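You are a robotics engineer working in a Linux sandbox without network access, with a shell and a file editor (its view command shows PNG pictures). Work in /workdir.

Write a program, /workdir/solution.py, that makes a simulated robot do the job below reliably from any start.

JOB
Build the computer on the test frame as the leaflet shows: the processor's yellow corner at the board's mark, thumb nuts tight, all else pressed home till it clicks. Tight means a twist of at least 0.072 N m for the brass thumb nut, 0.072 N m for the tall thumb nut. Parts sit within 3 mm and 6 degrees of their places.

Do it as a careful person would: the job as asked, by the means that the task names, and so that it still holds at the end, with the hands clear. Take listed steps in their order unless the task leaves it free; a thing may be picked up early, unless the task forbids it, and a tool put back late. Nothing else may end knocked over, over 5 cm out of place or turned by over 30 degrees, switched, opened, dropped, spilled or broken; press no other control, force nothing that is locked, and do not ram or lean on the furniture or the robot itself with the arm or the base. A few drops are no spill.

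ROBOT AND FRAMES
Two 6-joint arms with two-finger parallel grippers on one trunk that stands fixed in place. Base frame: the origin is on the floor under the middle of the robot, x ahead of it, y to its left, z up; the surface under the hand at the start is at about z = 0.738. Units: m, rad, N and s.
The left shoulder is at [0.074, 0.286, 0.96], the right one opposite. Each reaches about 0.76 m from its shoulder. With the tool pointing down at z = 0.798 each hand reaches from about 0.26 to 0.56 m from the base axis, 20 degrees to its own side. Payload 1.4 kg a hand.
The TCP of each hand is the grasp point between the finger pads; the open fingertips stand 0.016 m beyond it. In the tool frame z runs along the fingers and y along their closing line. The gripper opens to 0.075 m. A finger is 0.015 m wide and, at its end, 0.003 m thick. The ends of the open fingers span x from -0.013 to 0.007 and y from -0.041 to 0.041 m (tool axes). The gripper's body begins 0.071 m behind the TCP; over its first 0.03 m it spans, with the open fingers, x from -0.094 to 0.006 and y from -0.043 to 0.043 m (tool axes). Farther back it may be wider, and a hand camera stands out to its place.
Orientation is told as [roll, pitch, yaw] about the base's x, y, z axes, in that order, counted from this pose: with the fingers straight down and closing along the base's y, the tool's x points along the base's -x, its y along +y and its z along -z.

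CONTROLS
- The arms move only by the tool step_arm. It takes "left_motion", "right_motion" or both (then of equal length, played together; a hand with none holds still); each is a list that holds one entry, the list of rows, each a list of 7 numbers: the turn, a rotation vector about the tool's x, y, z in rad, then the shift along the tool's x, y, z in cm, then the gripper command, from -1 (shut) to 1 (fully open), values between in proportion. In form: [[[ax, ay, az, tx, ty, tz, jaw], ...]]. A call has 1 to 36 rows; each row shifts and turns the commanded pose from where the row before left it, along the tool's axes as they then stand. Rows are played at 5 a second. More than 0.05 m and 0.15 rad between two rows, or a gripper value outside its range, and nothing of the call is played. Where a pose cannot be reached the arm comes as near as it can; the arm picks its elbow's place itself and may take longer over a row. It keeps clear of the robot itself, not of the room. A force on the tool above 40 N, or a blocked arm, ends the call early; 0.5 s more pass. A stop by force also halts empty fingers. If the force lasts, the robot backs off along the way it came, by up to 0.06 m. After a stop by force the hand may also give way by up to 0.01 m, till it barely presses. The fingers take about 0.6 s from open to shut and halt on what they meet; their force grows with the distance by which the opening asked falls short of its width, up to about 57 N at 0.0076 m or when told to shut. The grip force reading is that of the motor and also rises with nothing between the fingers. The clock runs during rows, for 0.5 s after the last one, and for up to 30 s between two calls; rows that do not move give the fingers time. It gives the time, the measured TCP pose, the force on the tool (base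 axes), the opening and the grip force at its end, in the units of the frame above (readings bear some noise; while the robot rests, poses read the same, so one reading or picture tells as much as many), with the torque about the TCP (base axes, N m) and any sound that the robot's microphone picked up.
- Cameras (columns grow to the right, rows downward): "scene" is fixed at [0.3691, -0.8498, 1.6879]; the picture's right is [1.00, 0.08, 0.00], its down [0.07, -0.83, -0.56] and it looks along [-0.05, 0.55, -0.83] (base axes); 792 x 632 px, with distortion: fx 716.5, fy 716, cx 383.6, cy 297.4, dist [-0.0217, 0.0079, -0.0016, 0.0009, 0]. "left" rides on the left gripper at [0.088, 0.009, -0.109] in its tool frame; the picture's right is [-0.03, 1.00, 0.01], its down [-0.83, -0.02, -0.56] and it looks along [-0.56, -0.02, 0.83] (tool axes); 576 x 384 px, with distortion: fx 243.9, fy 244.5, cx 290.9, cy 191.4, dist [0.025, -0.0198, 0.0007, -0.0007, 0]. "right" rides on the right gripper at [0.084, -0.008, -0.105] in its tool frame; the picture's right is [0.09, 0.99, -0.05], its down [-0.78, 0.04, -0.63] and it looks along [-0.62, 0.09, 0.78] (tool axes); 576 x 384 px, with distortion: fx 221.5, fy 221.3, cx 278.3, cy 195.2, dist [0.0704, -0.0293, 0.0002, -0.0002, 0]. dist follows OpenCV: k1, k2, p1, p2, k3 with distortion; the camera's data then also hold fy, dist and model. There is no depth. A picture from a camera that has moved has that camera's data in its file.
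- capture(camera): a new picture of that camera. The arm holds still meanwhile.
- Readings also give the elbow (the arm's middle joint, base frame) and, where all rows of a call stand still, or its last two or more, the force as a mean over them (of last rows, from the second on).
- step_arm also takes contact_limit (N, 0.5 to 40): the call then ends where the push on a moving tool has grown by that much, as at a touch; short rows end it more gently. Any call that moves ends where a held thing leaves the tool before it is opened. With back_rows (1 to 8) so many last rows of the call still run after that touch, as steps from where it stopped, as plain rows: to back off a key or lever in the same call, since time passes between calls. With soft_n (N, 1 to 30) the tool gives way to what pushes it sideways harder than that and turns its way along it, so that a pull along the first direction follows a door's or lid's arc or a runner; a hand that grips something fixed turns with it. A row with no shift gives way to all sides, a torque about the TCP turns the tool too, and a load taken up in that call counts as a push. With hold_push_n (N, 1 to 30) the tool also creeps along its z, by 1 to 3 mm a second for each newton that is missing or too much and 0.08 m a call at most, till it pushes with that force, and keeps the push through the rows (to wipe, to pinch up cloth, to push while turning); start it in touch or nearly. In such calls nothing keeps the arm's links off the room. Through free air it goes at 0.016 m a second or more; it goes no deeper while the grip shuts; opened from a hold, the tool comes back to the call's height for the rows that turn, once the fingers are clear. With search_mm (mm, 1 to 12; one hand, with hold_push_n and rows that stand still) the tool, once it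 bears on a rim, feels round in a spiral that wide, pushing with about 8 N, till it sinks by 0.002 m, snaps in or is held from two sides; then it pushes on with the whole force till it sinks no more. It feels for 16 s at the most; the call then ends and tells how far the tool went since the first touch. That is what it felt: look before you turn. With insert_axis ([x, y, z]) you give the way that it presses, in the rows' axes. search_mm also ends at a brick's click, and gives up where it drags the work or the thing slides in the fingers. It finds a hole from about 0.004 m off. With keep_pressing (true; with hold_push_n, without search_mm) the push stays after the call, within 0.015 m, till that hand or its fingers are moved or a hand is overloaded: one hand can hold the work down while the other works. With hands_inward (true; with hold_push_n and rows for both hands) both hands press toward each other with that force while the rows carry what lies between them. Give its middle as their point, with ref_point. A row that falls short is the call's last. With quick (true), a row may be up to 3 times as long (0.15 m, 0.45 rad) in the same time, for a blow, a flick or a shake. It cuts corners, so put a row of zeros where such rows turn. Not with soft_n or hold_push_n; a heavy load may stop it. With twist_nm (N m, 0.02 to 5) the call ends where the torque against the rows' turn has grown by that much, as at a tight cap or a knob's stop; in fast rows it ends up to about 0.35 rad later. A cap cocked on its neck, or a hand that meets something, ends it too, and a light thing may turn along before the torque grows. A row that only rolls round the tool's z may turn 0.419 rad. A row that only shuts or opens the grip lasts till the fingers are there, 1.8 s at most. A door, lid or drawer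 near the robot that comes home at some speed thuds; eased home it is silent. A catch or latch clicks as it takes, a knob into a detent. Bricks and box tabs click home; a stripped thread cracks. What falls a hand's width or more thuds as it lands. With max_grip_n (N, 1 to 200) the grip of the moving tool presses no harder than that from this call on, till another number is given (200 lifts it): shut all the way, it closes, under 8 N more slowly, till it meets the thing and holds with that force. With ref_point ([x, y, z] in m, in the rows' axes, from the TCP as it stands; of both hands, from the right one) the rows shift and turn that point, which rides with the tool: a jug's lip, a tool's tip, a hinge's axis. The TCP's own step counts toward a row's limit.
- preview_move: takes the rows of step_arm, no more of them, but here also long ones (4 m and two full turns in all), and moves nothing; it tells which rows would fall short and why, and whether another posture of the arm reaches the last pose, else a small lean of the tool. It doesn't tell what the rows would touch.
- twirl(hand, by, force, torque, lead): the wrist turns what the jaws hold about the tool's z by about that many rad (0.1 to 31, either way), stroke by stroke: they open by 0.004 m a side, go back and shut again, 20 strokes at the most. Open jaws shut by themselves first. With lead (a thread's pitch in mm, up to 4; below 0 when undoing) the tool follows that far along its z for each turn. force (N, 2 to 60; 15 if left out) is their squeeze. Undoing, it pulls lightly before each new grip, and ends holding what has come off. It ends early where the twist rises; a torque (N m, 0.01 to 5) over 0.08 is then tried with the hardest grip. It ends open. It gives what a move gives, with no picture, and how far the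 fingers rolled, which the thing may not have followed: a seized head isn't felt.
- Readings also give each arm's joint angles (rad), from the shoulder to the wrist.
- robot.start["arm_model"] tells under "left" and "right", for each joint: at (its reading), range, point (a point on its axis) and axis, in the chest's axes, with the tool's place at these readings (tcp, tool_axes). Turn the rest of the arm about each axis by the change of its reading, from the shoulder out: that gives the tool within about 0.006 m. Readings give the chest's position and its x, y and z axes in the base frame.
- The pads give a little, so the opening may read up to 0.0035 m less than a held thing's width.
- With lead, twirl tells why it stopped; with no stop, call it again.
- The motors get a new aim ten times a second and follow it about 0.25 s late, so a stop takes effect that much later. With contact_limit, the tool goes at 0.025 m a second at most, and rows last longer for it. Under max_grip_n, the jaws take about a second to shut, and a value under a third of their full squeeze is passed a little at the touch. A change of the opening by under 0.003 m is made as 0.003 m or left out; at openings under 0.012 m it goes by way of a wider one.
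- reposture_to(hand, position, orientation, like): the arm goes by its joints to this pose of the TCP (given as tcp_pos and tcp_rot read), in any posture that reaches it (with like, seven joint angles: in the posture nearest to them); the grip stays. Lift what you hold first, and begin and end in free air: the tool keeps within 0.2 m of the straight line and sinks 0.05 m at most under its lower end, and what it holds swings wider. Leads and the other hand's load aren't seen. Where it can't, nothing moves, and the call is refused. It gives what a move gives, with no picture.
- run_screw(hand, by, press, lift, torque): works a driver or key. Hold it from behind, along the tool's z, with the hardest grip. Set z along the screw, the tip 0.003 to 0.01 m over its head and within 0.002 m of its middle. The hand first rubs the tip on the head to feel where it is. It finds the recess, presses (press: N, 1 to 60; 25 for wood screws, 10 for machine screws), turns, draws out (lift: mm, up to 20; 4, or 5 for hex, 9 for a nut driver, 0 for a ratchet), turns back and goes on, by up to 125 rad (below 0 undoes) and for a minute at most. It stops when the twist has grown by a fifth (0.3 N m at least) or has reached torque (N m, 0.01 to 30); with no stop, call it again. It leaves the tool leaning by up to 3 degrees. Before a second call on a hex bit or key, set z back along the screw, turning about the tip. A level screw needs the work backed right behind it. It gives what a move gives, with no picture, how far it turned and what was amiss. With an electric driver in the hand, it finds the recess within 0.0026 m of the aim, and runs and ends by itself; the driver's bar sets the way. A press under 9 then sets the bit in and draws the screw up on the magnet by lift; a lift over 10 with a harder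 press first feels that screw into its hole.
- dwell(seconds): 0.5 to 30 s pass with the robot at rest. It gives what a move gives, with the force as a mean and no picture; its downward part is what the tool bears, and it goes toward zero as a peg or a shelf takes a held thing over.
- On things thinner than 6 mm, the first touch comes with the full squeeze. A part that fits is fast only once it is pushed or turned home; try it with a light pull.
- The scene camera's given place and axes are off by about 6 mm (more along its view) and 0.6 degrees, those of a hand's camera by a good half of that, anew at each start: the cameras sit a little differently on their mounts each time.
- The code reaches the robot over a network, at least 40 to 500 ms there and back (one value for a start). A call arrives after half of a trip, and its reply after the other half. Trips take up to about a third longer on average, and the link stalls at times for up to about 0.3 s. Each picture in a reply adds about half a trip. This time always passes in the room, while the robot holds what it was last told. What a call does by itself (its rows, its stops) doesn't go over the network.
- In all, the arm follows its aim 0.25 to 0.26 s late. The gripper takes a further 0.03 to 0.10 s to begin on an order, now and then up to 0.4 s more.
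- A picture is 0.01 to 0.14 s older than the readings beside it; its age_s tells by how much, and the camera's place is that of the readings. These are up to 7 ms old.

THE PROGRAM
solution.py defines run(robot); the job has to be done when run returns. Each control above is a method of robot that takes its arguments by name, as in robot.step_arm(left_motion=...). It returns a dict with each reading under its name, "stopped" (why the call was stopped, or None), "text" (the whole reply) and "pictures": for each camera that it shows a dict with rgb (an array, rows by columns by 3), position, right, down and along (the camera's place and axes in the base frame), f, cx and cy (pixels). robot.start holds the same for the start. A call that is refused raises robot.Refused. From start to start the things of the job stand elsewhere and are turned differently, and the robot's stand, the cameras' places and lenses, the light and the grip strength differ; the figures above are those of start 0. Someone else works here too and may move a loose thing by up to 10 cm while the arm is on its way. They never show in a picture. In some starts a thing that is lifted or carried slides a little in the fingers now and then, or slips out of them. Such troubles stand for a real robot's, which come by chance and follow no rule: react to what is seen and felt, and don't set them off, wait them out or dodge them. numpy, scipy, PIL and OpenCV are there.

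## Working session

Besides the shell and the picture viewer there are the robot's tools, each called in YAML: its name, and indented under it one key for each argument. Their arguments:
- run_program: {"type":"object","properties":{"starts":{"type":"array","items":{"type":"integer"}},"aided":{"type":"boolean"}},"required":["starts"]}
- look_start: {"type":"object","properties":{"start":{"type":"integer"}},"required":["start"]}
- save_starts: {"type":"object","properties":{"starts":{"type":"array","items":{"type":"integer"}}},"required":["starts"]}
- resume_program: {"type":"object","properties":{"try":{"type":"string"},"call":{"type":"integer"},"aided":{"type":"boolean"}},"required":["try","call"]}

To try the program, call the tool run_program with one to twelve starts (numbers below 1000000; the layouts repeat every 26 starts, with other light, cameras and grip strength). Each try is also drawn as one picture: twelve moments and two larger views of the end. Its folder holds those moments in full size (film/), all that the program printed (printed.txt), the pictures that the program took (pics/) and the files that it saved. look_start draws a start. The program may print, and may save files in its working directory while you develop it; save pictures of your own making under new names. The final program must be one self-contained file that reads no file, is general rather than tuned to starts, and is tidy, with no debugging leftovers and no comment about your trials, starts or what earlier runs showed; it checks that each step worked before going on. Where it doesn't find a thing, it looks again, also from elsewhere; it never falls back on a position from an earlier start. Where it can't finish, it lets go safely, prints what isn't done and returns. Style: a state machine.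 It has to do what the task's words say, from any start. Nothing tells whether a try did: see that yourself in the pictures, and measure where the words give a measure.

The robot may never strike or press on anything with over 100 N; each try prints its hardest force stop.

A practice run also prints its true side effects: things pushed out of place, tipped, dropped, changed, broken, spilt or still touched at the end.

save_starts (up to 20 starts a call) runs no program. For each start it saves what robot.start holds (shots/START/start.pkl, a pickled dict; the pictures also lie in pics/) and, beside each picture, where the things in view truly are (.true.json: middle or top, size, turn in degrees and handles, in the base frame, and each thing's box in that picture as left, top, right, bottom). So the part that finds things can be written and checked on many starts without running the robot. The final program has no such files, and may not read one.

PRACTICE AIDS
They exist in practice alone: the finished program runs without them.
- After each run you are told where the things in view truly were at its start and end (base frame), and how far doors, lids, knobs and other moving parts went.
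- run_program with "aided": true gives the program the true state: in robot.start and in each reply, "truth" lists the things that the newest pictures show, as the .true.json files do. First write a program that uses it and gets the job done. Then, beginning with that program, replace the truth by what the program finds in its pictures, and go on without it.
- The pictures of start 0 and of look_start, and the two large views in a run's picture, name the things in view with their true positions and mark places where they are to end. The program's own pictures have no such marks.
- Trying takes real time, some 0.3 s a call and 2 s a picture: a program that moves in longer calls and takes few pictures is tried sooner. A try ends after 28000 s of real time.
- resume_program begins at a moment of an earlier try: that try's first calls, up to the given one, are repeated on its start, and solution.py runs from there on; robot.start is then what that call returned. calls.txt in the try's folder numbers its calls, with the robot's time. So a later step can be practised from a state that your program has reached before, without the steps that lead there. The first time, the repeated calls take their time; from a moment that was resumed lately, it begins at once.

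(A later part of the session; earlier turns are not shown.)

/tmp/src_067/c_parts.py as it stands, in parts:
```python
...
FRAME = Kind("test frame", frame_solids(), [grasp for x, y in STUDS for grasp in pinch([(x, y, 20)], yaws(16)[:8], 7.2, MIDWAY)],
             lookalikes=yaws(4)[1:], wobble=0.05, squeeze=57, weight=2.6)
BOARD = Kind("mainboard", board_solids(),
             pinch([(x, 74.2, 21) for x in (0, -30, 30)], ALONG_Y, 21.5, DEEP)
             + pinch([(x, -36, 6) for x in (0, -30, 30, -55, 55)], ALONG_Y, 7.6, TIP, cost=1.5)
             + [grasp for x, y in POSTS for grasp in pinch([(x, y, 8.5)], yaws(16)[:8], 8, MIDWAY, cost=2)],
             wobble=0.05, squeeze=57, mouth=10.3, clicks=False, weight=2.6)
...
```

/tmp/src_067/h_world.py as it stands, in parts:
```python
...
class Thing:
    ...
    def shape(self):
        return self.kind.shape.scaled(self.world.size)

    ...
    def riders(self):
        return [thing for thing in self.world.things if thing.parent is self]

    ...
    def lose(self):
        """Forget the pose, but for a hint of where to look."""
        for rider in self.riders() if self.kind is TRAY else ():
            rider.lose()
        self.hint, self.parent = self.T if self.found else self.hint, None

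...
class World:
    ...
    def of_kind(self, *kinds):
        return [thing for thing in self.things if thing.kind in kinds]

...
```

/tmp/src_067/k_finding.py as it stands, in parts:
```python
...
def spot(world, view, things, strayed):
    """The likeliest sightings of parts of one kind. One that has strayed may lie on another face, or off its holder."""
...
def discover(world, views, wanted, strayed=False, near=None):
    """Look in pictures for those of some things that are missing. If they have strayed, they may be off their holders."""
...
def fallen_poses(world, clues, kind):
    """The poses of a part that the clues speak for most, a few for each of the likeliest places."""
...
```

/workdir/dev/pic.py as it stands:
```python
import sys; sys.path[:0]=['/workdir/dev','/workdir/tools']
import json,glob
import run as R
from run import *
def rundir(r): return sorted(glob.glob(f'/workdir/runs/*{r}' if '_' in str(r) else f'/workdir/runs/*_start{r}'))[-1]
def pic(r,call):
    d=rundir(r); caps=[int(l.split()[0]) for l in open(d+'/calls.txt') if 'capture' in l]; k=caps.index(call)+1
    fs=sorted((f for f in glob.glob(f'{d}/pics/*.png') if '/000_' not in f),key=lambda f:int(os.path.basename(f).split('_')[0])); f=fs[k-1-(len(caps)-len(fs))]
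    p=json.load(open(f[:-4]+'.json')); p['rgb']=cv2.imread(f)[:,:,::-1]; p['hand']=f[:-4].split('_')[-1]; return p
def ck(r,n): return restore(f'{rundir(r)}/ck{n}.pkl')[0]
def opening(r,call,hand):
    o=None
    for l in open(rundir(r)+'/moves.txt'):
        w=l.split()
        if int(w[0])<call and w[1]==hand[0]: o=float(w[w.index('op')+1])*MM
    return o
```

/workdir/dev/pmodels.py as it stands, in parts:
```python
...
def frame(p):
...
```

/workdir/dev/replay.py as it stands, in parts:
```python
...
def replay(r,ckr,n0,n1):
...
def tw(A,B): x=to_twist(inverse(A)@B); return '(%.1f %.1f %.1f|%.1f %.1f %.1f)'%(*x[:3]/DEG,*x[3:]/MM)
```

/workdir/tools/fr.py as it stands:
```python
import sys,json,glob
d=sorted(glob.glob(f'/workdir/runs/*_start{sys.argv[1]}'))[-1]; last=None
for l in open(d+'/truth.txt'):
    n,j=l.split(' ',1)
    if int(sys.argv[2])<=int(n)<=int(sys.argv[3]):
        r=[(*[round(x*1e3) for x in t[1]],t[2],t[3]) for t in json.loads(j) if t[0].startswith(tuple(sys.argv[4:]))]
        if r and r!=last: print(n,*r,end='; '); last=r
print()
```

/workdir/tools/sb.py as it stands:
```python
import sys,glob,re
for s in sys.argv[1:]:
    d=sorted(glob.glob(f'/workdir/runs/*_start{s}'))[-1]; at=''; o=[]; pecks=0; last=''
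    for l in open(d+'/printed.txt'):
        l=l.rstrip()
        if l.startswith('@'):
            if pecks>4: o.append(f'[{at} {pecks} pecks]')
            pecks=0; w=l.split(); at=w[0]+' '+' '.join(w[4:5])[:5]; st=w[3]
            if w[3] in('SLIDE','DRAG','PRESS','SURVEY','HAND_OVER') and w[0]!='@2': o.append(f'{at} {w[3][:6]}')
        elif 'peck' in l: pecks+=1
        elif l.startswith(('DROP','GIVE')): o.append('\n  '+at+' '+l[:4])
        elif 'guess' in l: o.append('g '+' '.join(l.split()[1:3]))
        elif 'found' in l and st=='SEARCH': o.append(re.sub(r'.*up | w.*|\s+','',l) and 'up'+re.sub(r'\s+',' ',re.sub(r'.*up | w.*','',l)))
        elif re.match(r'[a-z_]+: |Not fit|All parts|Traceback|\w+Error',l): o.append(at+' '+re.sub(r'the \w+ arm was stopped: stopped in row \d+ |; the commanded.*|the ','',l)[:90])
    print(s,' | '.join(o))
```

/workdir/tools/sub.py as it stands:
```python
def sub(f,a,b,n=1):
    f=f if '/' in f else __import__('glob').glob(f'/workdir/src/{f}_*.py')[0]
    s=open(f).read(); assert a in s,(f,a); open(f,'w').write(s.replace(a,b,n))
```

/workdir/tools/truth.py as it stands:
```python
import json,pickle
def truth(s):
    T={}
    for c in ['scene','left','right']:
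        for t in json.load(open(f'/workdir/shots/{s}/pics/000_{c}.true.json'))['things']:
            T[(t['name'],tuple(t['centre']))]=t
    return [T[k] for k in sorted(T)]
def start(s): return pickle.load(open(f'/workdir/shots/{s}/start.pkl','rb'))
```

```bash
cd /workdir && cat src/i_motion.py; grep -n "perch" src/*.py; sed -n '/^def likely_poses/,/^def /p' src/d_vision.py
```

```text
# ---------------------------------------------------------------------------------------------
# Keeping clear of things, travelling, and choosing from where to look
# ---------------------------------------------------------------------------------------------

TRUNK_BLOCKS = np.array([[(-0.1, -0.455, 0.795), (0.186, 0.455, 0.854)], [(-0.1, -0.08, 0.77), (0.18, 0.08, 1.3)],
                         *[(place - (0.06, 0.06, 0.1), place + (0.06, 0.06, 0.04)) for place in SHOULDER.values()]])
FINGER_ROWS = [(14.7, -5.8, 5.3, 1.3, 1.3), (11, -7.5, 5.3, 1.5, 1.5), (5, -10.6, 5.2, 1.9, 1.9), (-1, -15.3, 5, 2.4, 2.4),
               (-8, -20.6, 4.4, 3.3, 3), (-16, -28.5, 3.8, 4.6, 3.8), (-26, -41, 2, 7.8, 5.7), (-39, -57, 0, 12, 8)]
HAND_BLOCKS = np.array([[[-50, -42, -43], [8, 42, 16]], [[-98, -48, -210], [8, 48, -43]], [[8, -25, -140], [110, 25, -92]]]) * MM


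def hand_balls(arm, opening):
    """Middles and radii of balls that cover a hand, in the tool's axes."""
    balls = [(x, side * (opening / MM / 2 + y), z, radius) for z, x0, x1, y, radius in FINGER_ROWS
             for x in np.linspace(x0, x1, 5) for side in (-1, 1)]
    balls += [(x, y, z, 15) for x in (-84, -58, -33, -8) for y in (-32, 0, 32) for z in (-60, -88) if y or z < -70]
    balls += [(-44, 0, z, 40) for z in (-120, -155, -190)]
    camera = arm.mount.T[:3, 3] / MM + (6, 0, -8)
    balls += [(*camera, 20), (*(camera - (30, 0, 5)), 12), (*(camera - (60, 0, 10)), 12)]
    return np.array(balls) * MM


def forearm(arm, T):
    """The pose of an arm's forearm when its hand is at T, and a block that covers it."""
    return arm.footing().T @ link_poses(arm.hand, arm.angles(T))[2], np.array([[[-0.07, -0.08, -0.05], [0.32, 0.08, 0.13]]])


def part_balls(shape):
    """Points all over the underside and the top of a part's bounding box."""
    counts = np.ceil((shape.high - shape.low) / 0.02).astype(int) + 1
    axes = [np.linspace(*span) for span in zip(shape.low, shape.high, counts)]
    return np.array([(*point, 0) for point in itertools.product(*axes)])


class Clutter:
    """The table, what else its chart shows, and sets of blocks, each set with its pose."""

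    def __init__(self, level, groups, chart=None):
        self.level, self.groups, self.chart = level, groups, chart

    @classmethod
    def around(cls, world, arm=None, but=()):
        """All that is in the way of an arm; given none, the other hand is left out."""
        groups = [(np.eye(4), TRUNK_BLOCKS)]
        groups += [(thing.T, thing.shape.blocks) for thing in world.known(but) if thing.parent is not arm]
        if arm:
            other = world.other(arm)
            groups += [(other.T, HAND_BLOCKS + [[-0.02], [0.02]]), forearm(other, other.T)]
        return cls(world.level, groups, world.chart)

    def gap(self, poses, balls, enough=0.03):
        """For each pose, the least distance of balls that ride on it from the clutter."""
        middles = apply(poses, balls[:, :3])
        radii = np.broadcast_to(balls[:, 3], middles.shape[:-1])
        gaps = np.minimum(middles[..., 2] - self.level - radii, enough)
        if self.chart:
            gaps = np.minimum(gaps, self.chart.to_strange[self.chart.cells(middles)] - radii)
        for T, blocks in self.groups:
            local = (middles - T[:3, 3]) @ T[:3, :3]
            near = np.maximum(blocks[:, 0].min(0) - local, local - blocks[:, 1].max(0)).max(-1) - radii < gaps
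            points, least = local[near], np.inf
            for low, high in blocks if len(points) else ():
                outside = np.maximum(low - points, points - high)
                least = np.minimum(least, norm(np.maximum(outside, 0)) + np.minimum(outside.max(-1), 0))
            gaps[near] = np.minimum(gaps[near], least - radii[near])
        return gaps.min(-1)


def load_balls(world, arm):
    balls, held = hand_balls(arm, arm.opening), world.held_by(arm)
    if held:
        points = part_balls(held.shape)
        balls = np.vstack([balls, np.c_[apply(held.pose.T, points[:, :3]), points[:, 3]]])
    return balls


def inward(arm, T):
    return unit((SHOULDER[arm.hand] - T[..., :3, 3]) * (1, 1, 0))


def remoteness(T):
    """How far pose(s) lie from the nearer shoulder, seen from above."""
    return np.min([norm(T[..., :2, 3] - place[:2]) for place in SHOULDER.values()], 0)


def lifted(arm, T, height):
    """T raised to a height, and drawn toward the shoulder as far as the arm's reach makes necessary."""
    rise = max(height - T[2, 3], 0)
    for share, back in itertools.product((1, 0.6, 0.3), (0, 0.02, 0.04, 0.07, -0.03)):
        above = shift(share * rise * UP + back * inward(arm, T)) @ T
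        if abs(back) <= 0.6 * share * rise and arm.room(above) > 0.015:
            return above
    return arm.nearest(raised(T, rise))


def travel(world, arm, goal):
    """Take the hand to a pose by the lowest way that is clear. An idle hand's command creeps, and is renewed first."""
    if world.other(arm).calls > arm.synced + 40:
        arm.synced = world.other(arm).calls
        arm.resync()
    clutter, balls, start = Clutter.around(world, arm), load_balls(world, arm), arm.T
    ends = clutter.gap(np.array([start, goal]), balls)
    best, best_spare, best_gap, bulge = None, -np.inf, -np.inf, np.clip(2 - abs(np.linspace(-2, 2, 25)), 0, 1)[:, None]
    for tuck, height in itertools.product((0, 0.07, -0.07, 0.14), world.level + np.array([0, 0.1, 0.14, 0.19, 0.25, 0.32])):
        up, over = lifted(arm, start, height), lifted(arm, goal, height)
        across = arm.pose_at(np.linspace(arm.angles(up), arm.angles(over), 25))
        across = arm.nearest(shift(tuck * bulge * inward(arm, across)) @ across)
        length = norm(np.diff(apply(across, balls[:, :3]), axis=0)).sum(0).max()
        gap = clutter.gap(across, balls).min()
        spare = gap - min(0.025, ends.min() - 0.004 + 0.1 * length)
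        if spare > best_spare + 0.001:
            best, best_spare, best_gap = [up, *across[3:-1:3], over] if tuck else [up, over], spare, gap
        if spare >= 0:
            break
    if best_gap < min(0.003, ends.min() - 0.012):
        raise Setback(f"no clear way for the {arm.hand} hand")
    *way, over = best
    eased = arm.pose_at(arm.angles(over) + np.clip(arm.angles(way[-1]) - arm.angles(over), -0.03, 0.03))
    arm.follow([*straight(start, way[0], 0.025), *way, eased, *straight(over, goal, 0.025), goal])


def park(world, arm):
    """Take a hand out of the way, to its own side."""
    outward = np.sign(SHOULDER[arm.hand][1])
    rest = shift(SHOULDER[arm.hand]) @ turn(2, outward) @ shift((0.22, 0, 0.03)) @ DOWN
    if norm(arm.T[:3, 3] - rest[:3, 3]) > 0.03:
        travel(world, arm, rest)


def make_way(world, arm, goal):
    """Park the other arm if it is anywhere near this one's way to a pose."""
    def shadow(one, angles):
        *_, wrist, _, _, tool = link_poses(one.hand, angles)
        return np.linspace(SHOULDER[one.hand][:2], np.array([wrist, tool])[..., :2, 3], 8).reshape(-1, 2)

    other = world.other(arm)
    if norm(shadow(arm, np.linspace(arm.q, arm.angles(goal), 8))[:, None] - shadow(other, other.q)).min() < 0.27:
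        park(world, other)


def go(world, arm, goal):
    make_way(world, arm, goal)
    travel(world, arm, goal)


def hidden(world, thing, eyes):
    """For each of some places, the share of a thing's corners that other things or the hand that holds it hide."""
    bodies = [(one.shape, one.T) for one in world.known([thing]) if norm(one.middle - thing.middle) < 0.1 + one.shape.radius]
    bodies.append((SHOULDER_BAR, np.eye(4)))
    if isinstance(thing.parent, Arm):
        bodies.append((Shape(finger_solids(thing.parent.opening) + palm_solids(thing.parent.opening)), thing.parent.T))
    corners = apply(raised(thing.T, 0.002), np.array(list(itertools.product(*zip(thing.shape.low, thing.shape.high)))))
    return np.array([np.mean(np.max([shape.cast(apply(inverse(T), eye[None])[0], (corners - eye) @ T[:3, :3])[0]
                                     for shape, T in bodies], 0) > 1.02) for eye in eyes])


def vantage(world, arm, point, distance, preference, thing=None):
    """The cost of the best pose from which a hand's camera has a point, or a thing there, in view; and that pose.

    preference gives the cost of each direction of view."""
    leans = turn(1, -np.arange(-30, 61, 15) * DEG)[:, None] @ turn(0, np.array([0, -0.4, 0.4]))
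    hands = (yaws(24)[:, None] @ leans.reshape(-1, 4, 4) @ DOWN).reshape(-1, 4, 4)
    cameras = hands @ arm.mount.T
    directions = cameras[:, :3, :3] @ unit(np.array([0, -0.33, 1]))
    stretches = np.array([1, 1.2, 1.45, 1.75, 2.1])[:, None]
    poses = shift(point - cameras[:, :3, 3] - distance * stretches[..., None] * directions) @ hands
    angles = arm.angles(poses)
    way = abs(angles - arm.q) @ np.array([0.3, 0.1, 0.1, 0.1, 0.3, 0.1]) + sum(3 * np.exp(-3 * norm(angles - q) ** 2) for q in arm.balked)
    costs = np.where(arm.room(poses) > 0.1, preference(directions) + 2 * (stretches - 1) + way, np.inf).ravel()
    poses, order = poses.reshape(-1, 4, 4), np.argsort(costs)[:np.isfinite(costs).sum()]
    clutter, balls = Clutter.around(world, arm if thing and thing.parent is world.other(arm) else None), load_balls(world, arm)
    clear = (k for batch in np.array_split(order, len(order) // 50 + 1) for k in batch[clutter.gap(poses[batch], balls) > 0.022])
    clear = list(itertools.islice(clear, 150 if thing else 1))
    if not clear:
        return np.inf, None
    costs = costs[clear] + (4 * hidden(world, thing, (poses[clear] @ arm.mount.T)[:, :3, 3]) if thing else 0)
    return costs.min(), poses[clear[costs.argmin()]]
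src/c_parts.py:169:    of both in which it may be set down. perch: how high its holder keeps it (mm); wobble: how far it may tilt
src/c_parts.py:175:                 perch=0.0, wobble=0.5, squeeze=30, mouth=0.0, clicks=True, handed=False, weight=0.0):
src/c_parts.py:179:        self.perch, self.wobble, self.squeeze, self.mouth = perch * MM, wobble, squeeze, mouth * MM
src/c_parts.py:207:                 lookalikes=yaws(4)[1:], tumbles=[OVERTURNED], perch=11.2, squeeze=15, mouth=2.6, clicks=False)
src/c_parts.py:226:              lookalikes=[turn(2, np.pi), *shift(7 * MM * UP) @ OVERTURNED @ yaws(2)], tumbles=ON_Y_FACES, stable=(), perch=3.5,
src/c_parts.py:231:             turns=2, tumbles=[ON_Y_FACES[0], ON_X_FACES[0]], stable=(0, 1), perch=3.5, mouth=10, handed=True)
src/k_finding.py:29:    for perch, count in ({kind.perch: kind.usual_rests} | ({0.0: len(kind.rests)} if strayed else {})).items():
src/k_finding.py:30:        level = world.level + perch * world.size
src/k_finding.py:93:        sightings = sightings_of(world, views, missing, strayed and kind.perch > 0)
src/m_machine.py:196:        if (remote or np.isinf(route.taking.min())) and thing.parent is world.table and not (thing.kind.perch and self.leg):
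def likely_poses(view, camera, kind, size, rests, level, open_pixels, ground):
    """Poses in which a part may be resting at a level, the likeliest first, for a camera at a pose.

    The part has to show at open pixels, with some pixels of ground about it."""
    shape = kind.shape.scaled(size)
    shares = memberships(view, view.features, telling_materials(shape)) * open_pixels[..., None]
    wood = (np.float32(ground) - np.float32(0.25)) * open_pixels
    height = camera[2, 3] - level - np.ptp(shape.corners @ kind.rests[rests[0]][2, :3]) / 2
    found, cover = [], shares.sum(-1)
    for elevation in ELEVATIONS if height > 0.03 else ():
        radii = max(height / np.sin(elevation) / shape.radius, 1.5)
        cell = view.focal[0] * 2 * SPAN / CELLS / radii
        if cell < 0.5:
            continue
        soft = cv2.GaussianBlur(shares, (0, 0), 0.4 * cell).reshape(shares.shape)
        step, wide = max(int(cell), 2), int(CELLS * cell / 3) + 1
        wider = int(CELLS * cell * (0.8 + 0.025 / shape.radius))
        promising = (cv2.blur(cover, (wide, wide)) > 0.2) & (cv2.blur(wood, (wider, wider)) >= 0)
        rays = unit(view.rays(np.argwhere(promising[::step, ::step])[:, ::-1] * step)) @ camera[:3, :3].T
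        slopes = np.arcsin(-rays[:, 2])
        rays = rays[(ELEVATIONS[abs(slopes[:, None] - ELEVATIONS).argmin(1)] == elevation) & (slopes > 21 * DEG)]
        for batch in np.array_split(rays, len(rays) // 1500 + 1) if len(rays) else ():
            right = unit(np.cross(batch, UP))
            axes = (np.stack([right, np.cross(batch, right), batch], 1) @ camera[:3, :3]).astype(np.float32)
            pixels = view.project(np.c_[square_grid(CELLS), np.full(CELLS ** 2, radii)].astype(np.float32) @ axes)
            patches = cv2.remap(soft, pixels.astype(np.float32), None, cv2.INTER_NEAREST).reshape(len(batch), -1)
            for rest in rests:
                ways, weights = stencils(kind, rest, elevation, 1 / max(round(1 / radii, 1), 0.1))
                scores = patches @ weights.T
                for k in np.argsort(-scores.max(1))[:60]:
                    way = turn(2, np.arctan2(batch[k, 1], batch[k, 0])) @ ways[scores[k].argmax()]
                    drop = camera[2, 3] - level + ((shape.corners - shape.middle) @ way[2, :3]).min()
                    middle = camera[:3, 3] - batch[k] * drop / batch[k, 2]
                    found.append((scores[k].max(), middle, way, rest))
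    chosen = {rest: [] for rest in rests}
    for score, middle, way, rest in sorted(found, key=lambda entry: -entry[0]):
        if score > 0.2 and all(norm((middle - other) @ way[:3, :3] / (shape.high - shape.low + 0.02)) > 0.4 for other in chosen[rest]):
            chosen[rest].append(middle)
            yield shift(middle) @ way @ shift(-shape.middle)


def pixels_around(view, shape, T):
```

```bash
cd /workdir && cp -r src /tmp/src_069 && sed -n 165,242p src/c_parts.py; python - <<'E'
import sys; sys.path[:0]=['dev','tools']
from pic import *
print(BOARD.shape.low,BOARD.shape.high,FRAME.shape.low,FRAME.shape.high)
E
python tools/log.py 475 660 720 | cut -c1-160 | head -30;  python tools/log.py 462 1050 1100 | cut -c1-160 | head -30
```

```text
    """A sort of part.

    turns: in how many ways round it fits its seat. lookalikes: turns about its middle that hardly change its
    outline. rests: how it is laid out; tumbles: how else it may lie after a fall; stable: the numbers of those
    of both in which it may be set down. perch: how high its holder keeps it (mm); wobble: how far it may tilt
    as it lies (degrees). squeeze: grip force (N). mouth: how far above its seat it meets its guides (mm).
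    handed: whether it is thin and may pass from hand to hand. weight: in N, where it makes an arm sag.
    """

    def __init__(self, name, solids, grasps=(), turns=1, lookalikes=(), rests=(UPRIGHT,), tumbles=(), stable=(0,),
                 perch=0.0, wobble=0.5, squeeze=30, mouth=0.0, clicks=True, handed=False, weight=0.0):
        self.name, self.shape, self.grasps, self.stable = name, Shape(solids), list(grasps), stable
        self.turns, self.rests, self.usual_rests = yaws(turns), np.array([*rests, *tumbles]), len(rests)
        self.lookalikes = shift(self.shape.middle) @ np.array([UPRIGHT, *lookalikes]) @ shift(-self.shape.middle)
        self.perch, self.wobble, self.squeeze, self.mouth = perch * MM, wobble, squeeze, mouth * MM
        self.clicks, self.handed, self.weight = clicks, handed, weight
        self.presses = pinch([(0, 0, self.shape.high[2] / MM)], yaws(24)[:12], 0, END, range(-30, 61, 10), 3 * handed)
        self.presses += [grasp for grasp in self.grasps if handed and norm(grasp.point[:2]) < 0.01]


def nut_kind(name, length, material):
    head = [(0, 0, length - 5.5)]
    grasps = (pinch(head, ALONG_Y, 12.8, MIDWAY, range(-30, 31, 10)) + pinch(head, ALONG_Y, 12.8, TIP, range(-135, 136, 5), 0.2, 1)
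              + pinch([(0, 0, length / 2)], ALONG_Z, length, TIP, [0], 0.6))
    return Kind(name, nut_solids(length, material), grasps, turns=24, lookalikes=[OVERTURNED],
                rests=[ON_X_FACES[0], UPRIGHT], tumbles=[OVERTURNED], stable=(0, 1), wobble=1.5, squeeze=20, mouth=9,
                clicks=False)


FRAME = Kind("test frame", frame_solids(), [grasp for x, y in STUDS for grasp in pinch([(x, y, 20)], yaws(16)[:8], 7.2, MIDWAY)],
             lookalikes=yaws(4)[1:], wobble=0.05, squeeze=57, weight=2.6)
BOARD = Kind("mainboard", board_solids(),
             pinch([(x, 74.2, 21) for x in (0, -30, 30)], ALONG_Y, 21.5, DEEP)
             + pinch([(x, -36, 6) for x in (0, -30, 30, -55, 55)], ALONG_Y, 7.6, TIP, cost=1.5)
             + [grasp for x, y in POSTS for grasp in pinch([(x, y, 8.5)], yaws(16)[:8], 8, MIDWAY, cost=2)],
             wobble=0.05, squeeze=57, mouth=10.3, clicks=False, weight=2.6)
BRASS_NUT = nut_kind("brass thumb nut", 20, "brass")
TALL_NUT = nut_kind("tall thumb nut", 36, "black")
PROCESSOR = Kind("processor", processor_solids(), pinch([(x, 0, 1.4) for x in (0, -8, 8)], ALONG_Y, 40, VERY_TIP)
                 + pinch([(0, y, 1.4) for y in (0, -8, 8)], ALONG_X, 40, VERY_TIP)
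                 + pinch([(0, 0, 2.4)], ALONG_X + ALONG_Y, 40, VERY_TIP, cost=1.5)
                 + pinch([(0, 0, 0.2)], ALONG_X + ALONG_Y, 40, TIP, FROM_BELOW, 1, 2),
                 lookalikes=yaws(4)[1:], tumbles=[OVERTURNED], perch=11.2, squeeze=15, mouth=2.6, clicks=False)
STORAGE = Kind("storage module", storage_solids(), pinch([(0, y, 10.5) for y in (0, -20, 20)], ALONG_X, 22, MIDWAY)
               + pinch([(0, 0, 10)], ALONG_Y, 60, MIDWAY, cost=0.5) + pinch([(0, 0, 7)], ALONG_Y, 60, TIP, ALL_ROUND, 2, 1)
               + pinch([(0, y, 7) for y in (0, -20, 20)], ALONG_X, 22, MIDWAY, FROM_BELOW, 1, 2), turns=2, tumbles=[OVERTURNED], mouth=4.5)
SINK = Kind("heat sink", sink_solids(), pinch([(0, 0, 22)], ALONG_X + ALONG_Y, 60.4, DEEP)
            + [grasp for way in yaws(4)[:2] for x in (-22, 22)
               for grasp in pinch(apply(way, [(x, 0, 23)]), [way], 60.4, MIDWAY, FINE, 1)]
            + pinch([(0, 0, 18)], ALONG_X + ALONG_Y, 60.4, MIDWAY, [-100, -80, 80, 100, *FROM_BELOW], 2),
            turns=2, squeeze=40, mouth=10.8, clicks=False, weight=1.6)
FAN = Kind("cooling fan", fan_solids(), pinch([(x, 0, 9) for x in (0, -12, 12, -24, 24)], ALONG_Y, 60, MIDWAY, FINE)
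           + pinch([(0, 0, 6)], ALONG_X + ALONG_Y, 60, MIDWAY, [-100, -80, 80, 100, *FROM_BELOW], 1),
           turns=4, tumbles=[OVERTURNED], mouth=5.7)
GUARD = Kind("fan guard", guard_solids(), pinch([(x, 0, 7) for x in (0, -12, 12, -24, 24)], ALONG_Y, 60, TIP, FINE)
             + pinch([(0, 0, 6.2)], ALONG_X + ALONG_Y, 60, TIP, FROM_BELOW, 1, 2),
             turns=4, tumbles=[OVERTURNED], squeeze=20, mouth=5.4)
MEMORY = Kind("memory module", memory_solids(), pinch([(x, 0, 23) for x in (0, -25, 25)], ALONG_Y, 6.9, DEEP)
              + pinch([(x, 0, 25) for x in (0, -45, 45, -58, 58)], ALONG_Y, 6.9, MIDWAY, range(-65, 66, 10), 0.2)
              + [grasp for x in (-48, 48) for grasp in pinch([(x, 0, 15.7)], ACROSS_Z, 31.5, VERY_TIP, ALL_ROUND, 3, 1)]
              + [grasp for x in (-45, 45) for grasp in pinch([(x, 0, 19)], ALONG_Y, 6.9, DEEP, [-130, -110, -90, -70, 70, 90, 110, 130], 1)],
              lookalikes=[turn(2, np.pi), *shift(7 * MM * UP) @ OVERTURNED @ yaws(2)], tumbles=ON_Y_FACES, stable=(), perch=3.5,
              squeeze=40, mouth=6, handed=True)
STICK = Kind("boot stick", stick_solids(), pinch([(0, 0, 33)], ALONG_Y, 7.7, DEEP) + pinch([(0, 0, 33)], ALONG_X, 16.1, DEEP)
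             + pinch([(0, 0, z) for z in (37, 14)], ALONG_X, 16.1, VERY_TIP, ALL_ROUND, 0.5, 1)
             + pinch([(0, 0, z) for z in (35, 17)], ALONG_Y, 7.7, MIDWAY, ALL_ROUND, 1.5, 1),
             turns=2, tumbles=[ON_Y_FACES[0], ON_X_FACES[0]], stable=(0, 1), perch=3.5, mouth=10, handed=True)
CARD = Kind("network card", card_solids(), pinch([(0, -4, 34)], ALONG_X, 7.7, DEEP) + pinch([(0, -5, 36)], ALONG_X, 7.7, MIDWAY, cost=0.2)
            + [grasp for x in (-4, 4) for grasp in pinch([(x, 26.1, 22.1)], ALONG_Y + ALONG_Z, 16.8, VERY_TIP, ALL_ROUND, 1, 1)],
            lookalikes=[turn(1, np.pi)], rests=ON_X_FACES, stable=(0, 1), wobble=5, mouth=6.5, handed=True)
TRAY = Kind("slotted stand", tray_solids(), pinch([(-35, -32.1, 7)], ALONG_X, 49.8, VERY_TIP, FINE)
            + pinch([(-35, -32.1, 7)], ALONG_Y, 9.6, VERY_TIP, cost=0.5) + pinch([(50, -32.1, 8)], ALONG_X, 20.8, VERY_TIP, FINE, 1),
            lookalikes=yaws(2)[1:], wobble=0.05, squeeze=40)
CARRIER = Kind("chip carrier", carrier_solids())
SHOULDER_BAR = Shape(shoulder_bar_solids())
NUTS = (BRASS_NUT, TALL_NUT)
KIT = [FRAME, BOARD, GUARD, CARD, FAN, STORAGE, SINK, TRAY, MEMORY, MEMORY, STICK, PROCESSOR, CARRIER,
       *[BRASS_NUT] * 4, *[TALL_NUT] * 2]
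[-0.085 -0.085  0.   ] [0.085  0.085  0.0312] [-0.105  -0.0995  0.    ] [0.105  0.0995 0.0355]
runs/069_start475 #661 l mainb NO:16/188 #663 l mainb NO:14/41 #665 l mainb NO:19/106
@665 t1256 real1638 FIND mainboard
found [559 112 765] up [-0 -0 1] w0.45 cinf
@675 t1285 real1656 CHECK brass thumb nut #676 l mainb -,test:60/1,brass -
sits [-0 0 -0 0 -0 1] #679 l mainb NO:24/104,test:52/110,brass:47/124
sits [7.7 -2.5 -0.1 -0.3 -0.8 4.4]
@679 t1300 real1666 TIGHTEN brass thumb nut
stroke left 35.0 100.0 #681 l mainb NO:27/668,test NO:20/55,brass NO:18/2 #686 l mainb NO:17/366,test NO:22/32 #691 l mainb NO:19/84,test NO:14/13
!! 704 ['stopped in row 1 (left hand): the force on the tool passed its limit at 40 N (the readings are from after the stop); the commanded pose is now the meas
tighten: the left arm was stopped: stopped in row 1 (left hand): the force on the tool passed its limit at 40 N (the readings are from after the stop); the comm
@704 t1338 real1741 RECOVER brass thumb nut #710 l mainb:66/1089
@710 t1346 real1751 CHECK brass thumb nut #711 l mainb:68/971,test:68/654,brass:60/21
sits [4.3 14.5 5.8 0.2 9.5 2.6] #713 l mainb NO:28/869,test:51/166,brass NO:29/270
sits [3.2 13.4 2.1 -6.6 16.9 3.2] #715 l mainb NO:32/50,test NO:26/86,brass NO:20/97
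sits [3.2 13.4 2.1 -6.6 16.9 3.2]
check: the brass thumb nut does not sit on its seat
@715 t1363 real1771 RECOVER brass thumb nut #719 l mainb:66/973
@719 t1369 real1779 SEARCH brass thumb nut
guess 0.47 0.47 0.34 0.33 0.33 0.32 [618.2 202]
guess 0.80 0.56 0.55 0.54 0.52 0.52 [617.8 202.3]
found [618 202 785] up [-0 -0 1] w0.68 c252
runs/069_start462 #1051 r mainb NO:18/1046 #1053 r mainb NO:19/1493 #1057 l mainb NO:23/1172
@1057 t1810 real2507 FIND mainboard
found [500 47 754] up [-0 -0 1] w0.41 cinf
@1061 t1819 real2512 FIND processor
found [583 0 742] up [0 -0 -1] w0.22 c3 #1067 l proce:48/12 #1069 l proce NO:30/191 #1071 l proce NO:26/110
@1071 t1849 real2538 TAKE processor 26.5 R-135[0,0,0]=L40[0,0,1]=~7 #1074 r mainb NO:14/255,slott:51/3,heat:56/14,proce:41/253 #1077 r proce NO:12/44 #1082 r pr
take: the jaws stopped at 0.0 mm on the processor
@1091 t1889 real2584 RECOVER processor #1096 r mainb:72/2755
@1096 t1898 real2594 SEARCH processor
guess 0.42 0.15 0.08 0.04 0.02 0.01 [391.4 -10.9]
guess 0.96 0.96 0.94 0.72 0.52 0.34 [389.6 -10]
found [390 -9 742] up [-0 0 1] w0.79 c430
```

```bash
cd /workdir && python - <<'E'
import sys; sys.path[:0]=['tools']
from sub import sub
sub('h','''    @property
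    def shape(self):''','''    @property
    def mounted(self):
        """Whether this is the board, and has been fitted to the frame."""
        return any(rider.kind is FRAME for rider in self.riders())

    @property
    def shape(self):''')
sub('c','''NUTS = (BRASS_NUT, TALL_NUT)
''','''NUTS = (BRASS_NUT, TALL_NUT)
BOARD_HEIGHT = 25.2  # mm over the table, on the frame
''')
sub('m','(BOARD, FRAME, (0, 0, 25.2))','(BOARD, FRAME, (0, 0, BOARD_HEIGHT))')
sub('k','''    for perch, count in ({kind.perch: kind.usual_rests} | ({0.0: len(kind.rests)} if strayed else {})).items():
''','''    perches = {kind.perch: kind.usual_rests} | ({0.0: len(kind.rests)} if strayed else {})
    for perch, count in [(BOARD_HEIGHT * MM, 1)] if things[0].mounted else perches.items():
''')
sub('k','''    guesses += [(1, T, 10) for T in [*fallen_poses(world, clues, kind), thing.hint] if T is not None]
''','''    if not thing.mounted:
        guesses += [(1, T, 10) for T in [*fallen_poses(world, clues, kind), thing.hint] if T is not None]
''')
E
cat dev/replay.py; cat dev/mock.py
```

```text
"""replay(run, ckrun, first, last): yields (builder, arm, view, call) for each picture of a run"""
import sys; sys.path[:0]=['/workdir/dev']
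from pic import *
def replay(r,ckr,n0,n1):
    b=ck(ckr,n0); w=b.world; d=rundir(r)
    for o in w.things+w.arms+b.seats+[b]:
        for k,v in DEFAULTS.items(): o.__dict__.setdefault(k,v)
    mv={int(l.split()[0]):l.split() for l in open(d+'/moves.txt')}
    for l in open(d+'/calls.txt'):
        n=int(l.split()[0])
        if not n0<n<=n1: continue
        if 'capture' in l:
            p=pic(r,n); arm=w.arms[p['hand']=='right']; arm.capture=lambda:p; yield b,arm,real_look(w,arm),n
        elif n in mv:
            m=mv[n]; arm=w.arms[m[1]=='r']; h=arm.hand; q=np.array(m[3:9],float)/1e3; T=tool_pose(h,q)@DOWN
            arm.take({'text':'',h+'_opening':float(m[m.index('op')+1])*MM,h+'_joint angles':np.insert(q*JOINT_SIGNS[h]+JOINT_ZEROS,2,0),h+'_tcp_pos':T[:3,3],h+'_tcp_rot':Rotation.from_matrix(T[:3,:3]).as_euler('xyz')})
def tw(A,B): x=to_twist(inverse(A)@B); return '(%.1f %.1f %.1f|%.1f %.1f %.1f)'%(*x[:3]/DEG,*x[3:]/MM)
"""kinematic stand-in for the robot: catches Python errors before a real try"""
import sys; sys.path[:0]=['/workdir/dev','/workdir/tools','/workdir']
import run as R
from run import *
from truth import truth,start
from plan import fake_chart
class Mock:
    class Refused(Exception): pass
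    def __init__(s,n):
        s.start=dict(start(n)); s.start['truth']=truth(n); s.r=dict(s.start); s.r['text']=''; s.r['stopped']=None
        s.T={h:pose(Rotation.from_euler('xyz',s.r[h+'_tcp_rot']).as_matrix(),s.r[h+'_tcp_pos'])@DOWN for h in SHOULDER}; s.w=None
    def reply(s,h):
        q,room=joints_for(h,s.T[h])
        if s.w: a=s.w.arms[h=='right']; q=q-a.effort/STIFFNESS; q=np.clip(a.q,q-a.band(q),q+a.band(q))
        s.r[h+'_joint angles']=np.insert(q*JOINT_SIGNS[h]+JOINT_ZEROS,2,0); T=tool_pose(h,q)@DOWN; s.r[h+'_tcp_pos']=T[:3,3]; s.r[h+'_tcp_rot']=Rotation.from_matrix(T[:3,:3]).as_euler('xyz'); return dict(s.r)
    def step_arm(s,**k):
        h='left' if 'left_motion' in k else 'right'
        for r in k[h+'_motion'][0]:
            assert norm(np.array(r[:3]))<(.45 if k.get('quick') else .15) and norm(np.array(r[3:6]))<5; s.T[h]=s.T[h]@from_twist(np.r_[r[:3],np.array(r[3:6])/100]); s.r['clock']+=.2
        s.r['clock']+=.8; s.r[h+'_opening']=(r[6]+1)/2*.075 or .012; return s.reply(h)
    def reposture_to(s,hand,position,orientation,like): s.T[hand]=pose(Rotation.from_euler('xyz',orientation).as_matrix(),position)@DOWN; return s.reply(hand)
    def capture(s,camera): return dict(pictures=s.start['pictures'],truth=[],text='')
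if __name__=='__main__':
    import shutil; D='/tmp/mock'+sys.argv[1][:3]; shutil.rmtree(D,True); os.makedirs(D); os.chdir(D); m=Mock(6 if ':' in sys.argv[1] else int(sys.argv[1]))
    if ':' in sys.argv[1]: m.ck_='/workdir/runs/%s/ck%s.pkl'%tuple(sys.argv[1].split(':'))
    def discover(w,views,things,*a,**k):
        for t in things:
            if not t.parent and t.hint is not None: t.attach(w.table,w.belief.certain(t.hint)); t.weight=1
        if m.w: return
        m.w=w; seed(w,m.start['truth'])
        for t in w.of_kind(CARD):
            if t.parent: t.pose.T=inverse(w.table.T)@shift(t.middle)@turn(2,np.pi/2)@shift(-t.middle)@t.T
        for t in w.things:
            t.evidence[1:]=-999
            if not t.parent and t.kind is STICK: t.attach(w.table,w.belief.certain(shift((.36,.5,w.level))))
    class C(Chart):
        def __init__(s,w,views): fake_chart(w); s.__dict__=w.chart.__dict__; s.__class__=w.chart.__class__
    core.discover=discover; core.Chart.__init__=lambda s,w,v:(fake_chart(w),s.__dict__.update(w.chart.__dict__))[1]; World.see_fingers=lambda *a:None
    core.inspect=core.logged=core.sits=core.clicked=lambda *a:True; World.track=lambda *a,**k:True; core.holding=lambda *a:True
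    core.best_guess=lambda w,v,t:(setattr(t,'guesses',[]),discover(w,v,[t]),(1,[]))[2]; core.establish=lambda *a:None
    core.search=lambda *a,**k:type('F',(),dict(quality=1))
    if len(sys.argv)<3: core.trace=lambda *a:None
    import solution; solution.run(m)
```

```bash
cd /workdir && python tools/sb.py 444 445 451 454 456 460 461 464 467 | cut -c1-900; cat > /tmp/refind.py <<'E'
import sys; sys.path[:0]=['/workdir/dev']
from replay import *
r,n0,n1=sys.argv[1].split(':'); n0,n1=int(n0),int(n1)
views=[]
for b,arm,v,n in replay(r,r,n0,n1): views.append(v)
w=b.world; B=w.of_kind(BOARD)[0]
T0=B.T if B.found else B.hint
B.lose()
import time; t=time.time()
for v in views:
    print('  ',[( '%.2f %.2f'%(s.fit.quality,s.colour),tw(T0,s.rest)) for s in spot(w,v,[B],False)])
discover(w,views[:4],[B],True)
print(sys.argv[1],len(views),'riders',[t.kind.name[:4] for t in B.riders()],B.found and tw(T0,B.T),time.time()-t)
E
for a in 475:665:675 462:1057:1061; do python /tmp/refind.py $a & done; wait; python tools/fr.py 475 600 680 mainboard | tail -3;  python tools/fr.py 462 900 1062 mainboard | tail -4
```

```text
444 @70 mainb DRAG | [@142 brass 16 pecks] | @520 brass insert: right arm was stopped: out of reach | @697 mainb SLIDE | @777 brass tighten: (left hand): held thing left tool | @968 proce insert: right arm was stopped: out of reach | @1020 proce take: processor lies otherwise than was thought | @1022 proce take: (right hand): held thing left tool | g 0.58 0.50 | up[0. 0. 1.] | @1118 proce PRESS | @1675 fan PRESS | @1781 memor HAND_O | @1805 memor HAND_O | @1908 netwo HAND_O | @1949 netwo All parts are fitted.
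445 [@90 mainb 6 pecks] | @465 brass tighten: (right hand): held thing left tool | [@615 brass 5 pecks] | [@820 proce 10 pecks] | @863 proce PRESS | @882 stora take: storage module is not where it was | g 1.00 0.97 | up[0. 0. 1.] | @1387 fan PRESS | @1450 memor HAND_O | @1489 memor PRESS | @1539 memor HAND_O | @1590 memor check: memory module does not sit on its seat | g 0.66 0.16 | up[0. 0.4 0.9] | [@1666 boot 6 pecks] | @1744 netwo HAND_O | @1796 netwo All parts are fitted.
451 [@86 mainb 10 pecks] | @722 mainb SLIDE | @814 brass tighten: (left hand): held thing left tool | @1038 proce PRESS | [@1296 tall 6 pecks] | @1552 fan insert: fan guard does not go into its seat | [@1552 fan 28 pecks] | @1707 fan insert: fan guard does not go into its seat | [@1707 fan 28 pecks] | [@1860 fan 10 pecks] | @1935 fan PRESS | @2057 memor HAND_O | @2115 boot insert: boot stick has slid too far in fingers | @2206 netwo HAND_O | @2227 netwo HAND_O | @2248 netwo HAND_O | @2304 netwo All parts are fitted.
454 [@489 brass 6 pecks] | @522 brass tighten: (left hand): held thing left tool | @676 mainb SLIDE | @755 brass tighten: (right hand): held thing left tool | @927 proce insert: (right hand): held thing left tool | g 0.93 0.92 | up[ 0. -0. 1.] | @980 proce PRESS | @1117 tall check: tall thumb nut does not sit on its seat | g 0.55 0.52 | up[-0. -0. 1.] | [@1151 tall 6 pecks] | @1634 fan PRESS | @1675 slott SLIDE | @1708 memor HAND_O | @1731 memor HAND_O | @1774 memor PRESS | @1827 memor HAND_O | @1849 memor HAND_O | @1951 netwo HAND_O | @1992 slott SLIDE | @2008 mainb SLIDE | @2033 mainb All parts are fitted.
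456 [@254 brass 5 pecks] | @559 mainb SLIDE | @835 proce take: processor lies otherwise than was thought | [@859 proce 5 pecks] | @887 proce PRESS | [@1316 cooli 6 pecks] | @1398 fan PRESS | @1456 memor HAND_O | @1475 memor HAND_O | @1498 memor HAND_O | @1631 netwo HAND_O | @1671 netwo All parts are fitted.
460 [@241 brass 18 pecks] | @580 brass tighten: (left hand): held thing left tool | @771 proce PRESS | @807 stora insert: left arm was stopped: out of reach | @1253 fan PRESS | @1295 slott SLIDE | @1453 netwo HAND_O | @1492 netwo All parts are fitted.
461 @286 brass insert: brass thumb nut does not go into its seat | [@286 brass 28 pecks] | [@393 brass 14 pecks] | @448 brass tighten: (right hand): held thing left tool | @777 mainb SLIDE | @842 brass tighten: jaws missed brass thumb nut | @1084 proce PRESS | @1196 tall tighten: jaws missed tall thumb nut | @1244 tall tighten: jaws missed tall thumb nut | @1285 tall tighten: jaws missed tall thumb nut | @1322 tall tighten: jaws missed tall thumb nut | @1376 tall tighten: jaws missed tall thumb nut | @1420 tall tighten: jaws missed tall thumb nut | @1463 tall tighten: jaws missed tall thumb nut | @1825 fan insert: (right hand): arm was blocked (hand on something outside) | [@1825 fan 5 pecks] | @1875 fan PRESS | @1961 memor take: memory module lies otherwise than was thought | @1983 memor HAND_O | @2007 memor HAND_O | [@2083 boot 5 pecks] | @2125 boot check: boot stick does not sit on it
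464 [@295 brass 6 pecks] | [@477 brass 5 pecks] | @656 mainb SLIDE | [@899 proce 5 pecks] | @923 proce PRESS | @1458 fan PRESS | @1500 slott SLIDE | @1577 memor HAND_O | @1688 netwo HAND_O | @1730 slott SLIDE | @1749 mainb SLIDE | @1770 mainb SLIDE | @1786 mainb All parts are fitted.
467 @435 brass tighten: (left hand): held thing left tool | @651 brass tighten: (left hand): held thing left tool | @834 proce PRESS | @1274 cooli DRAG | [@1338 cooli 7 pecks] | @1423 fan PRESS | @1453 memor HAND_O | @1473 memor HAND_O | @1494 memor HAND_O | @1514 memor HAND_O | @1552 memor PRESS | @1607 memor insert: memory module has slid too far in fingers | [@1607 memor 26 pecks] | @1910 memor HAND_O | @1940 memor HAND_O | [@2039 boot 7 pecks] | @2139 netwo HAND_O | @2181 netwo check: network card does not sit on its seat | g 0.66 0.65 | up[-0.3 0. 1. ] | @2234 netwo PRESS | @2262 netwo All parts are fitted.
   [('0.64 0.40', '(-0.0 0.0 22.5|23.7 -16.5 -1.2)'), ('0.06 0.00', '(-0.0 0.0 71.3|-204.7 -105.1 -1.1)')]
   [('0.68 0.61', '(-0.0 0.0 13.5|12.6 -25.0 -1.2)'), ('0.23 0.00', '(-0.0 -0.0 -155.2|134.2 290.3 -1.4)')]
462:1057:1061 2 riders ['test'] (-0.0 0.0 16.4|18.2 -24.1 -0.8) 1.5929982662200928
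   [('0.64 0.54', '(0.1 0.0 24.1|-31.1 26.5 -0.7)')]
   [('0.63 0.56', '(0.1 0.0 22.8|-41.5 25.2 -0.7)')]
   [('0.64 0.44', '(0.1 0.0 20.2|-29.1 25.1 -0.7)'), ('0.11 0.00', '(0.1 0.0 26.3|199.8 26.3 -0.8)')]
   [('0.65 0.43', '(0.1 0.0 25.9|-42.9 16.6 -0.7)'), ('0.05 0.00', '(0.1 -0.0 44.7|182.6 259.8 -0.5)')]
475:665:675 4 riders ['test'] (0.1 0.0 25.4|-36.1 23.5 -0.6) 2.714689254760742
606 (526, 140, 789, 165.0, 0); 645 (525, 140, 789, 165.0, 0); 661 (553, 108, 789, -169.0, 0); 
906 (500, 38, 779, -38.0, 0); 963 (499, 38, 779, -37.0, 0); 982 (498, 35, 779, -36.0, 0); 
```

```bash
cd /workdir && grep -h "^@" runs/069_start445/printed.txt | grep -A2 "RECOVER mem"; grep -h "^@" runs/069_start467/printed.txt | grep -A2 "RECOVER netw";  grep -h "^@" runs/069_start461/printed.txt | grep -A2 "RECOVER boot"
```

```text
@1595 t2537 real3515 RECOVER memory module 
@1601 t2547 real3521 SEARCH memory module 
@1611 t2575 real3548 CHOOSE  
@2186 t3278 real5042 RECOVER network card 
@2190 t3284 real5046 SEARCH network card 
@2198 t3304 real5067 CHOOSE  
@2132 t3482 real4573 RECOVER boot stick 
@2138 t3491 real4579 SEARCH boot stick 
@2147 t3518 real4603 CHOOSE  
```

```bash
cd /workdir && for a in 445:1595:1611 467:2186:2198 461:2132:2147; do python /tmp/refind.py $a > /tmp/rf_$a.txt 2>&1 & done; wait; cat /tmp/rf_*.txt | cut -c1-170
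```

```text
   []
   [('0.22 0.00', '(-0.2 0.1 3.0|-6.7 28.9 -1.0)'), ('0.26 0.00', '(0.1 0.3 178.6|-12.8 -61.1 -0.7)')]
   [('0.05 0.00', '(-0.1 0.1 42.7|215.6 62.1 -1.4)'), ('0.18 0.00', '(-0.2 -0.0 -63.7|-144.0 144.8 -1.2)')]
   [('0.21 0.00', '(-0.2 0.1 -13.6|-24.9 10.6 -0.9)')]
   [('0.06 0.00', '(-0.1 0.1 42.7|174.6 186.8 -1.7)'), ('0.44 0.26', '(-0.2 0.1 5.5|4.2 1.8 -0.9)')]
   [('0.18 0.00', '(0.0 0.2 134.1|-23.9 -26.2 -0.8)')]
445:1595:1611 6 riders ['test', 'stor', 'heat', 'memo', 'memo', 'proc', 'tall', 'tall'] False 3.7610602378845215
   [('0.37 0.21', '(-0.0 -0.1 -2.3|-0.1 -4.0 -0.6)')]
   []
   []
   [('0.06 0.00', '(-0.1 -0.1 67.8|97.4 -205.1 -0.4)'), ('0.09 0.00', '(0.1 -0.1 -73.6|199.4 -189.4 -0.2)')]
   [('0.35 0.09', '(-0.1 -0.1 43.5|-173.0 155.1 -1.0)')]
   [('0.06 0.00', '(-0.1 -0.1 95.0|-23.7 -221.7 -0.6)')]
461:2132:2147 6 riders ['test', 'stor', 'heat', 'memo', 'memo', 'boot', 'proc', 'tall', 'tall'] False 3.67463755607605
   []
   []
   []
   [('0.10 0.00', '(0.0 -0.1 25.4|-289.7 7.4 -1.1)'), ('0.14 0.00', '(0.2 0.0 -158.1|-293.1 -103.7 -1.2)')]
   []
467:2186:2198 5 riders ['test', 'netw', 'stor', 'heat', 'memo', 'memo', 'boot', 'proc', 'tall', 'tall'] False 3.033386468887329
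```

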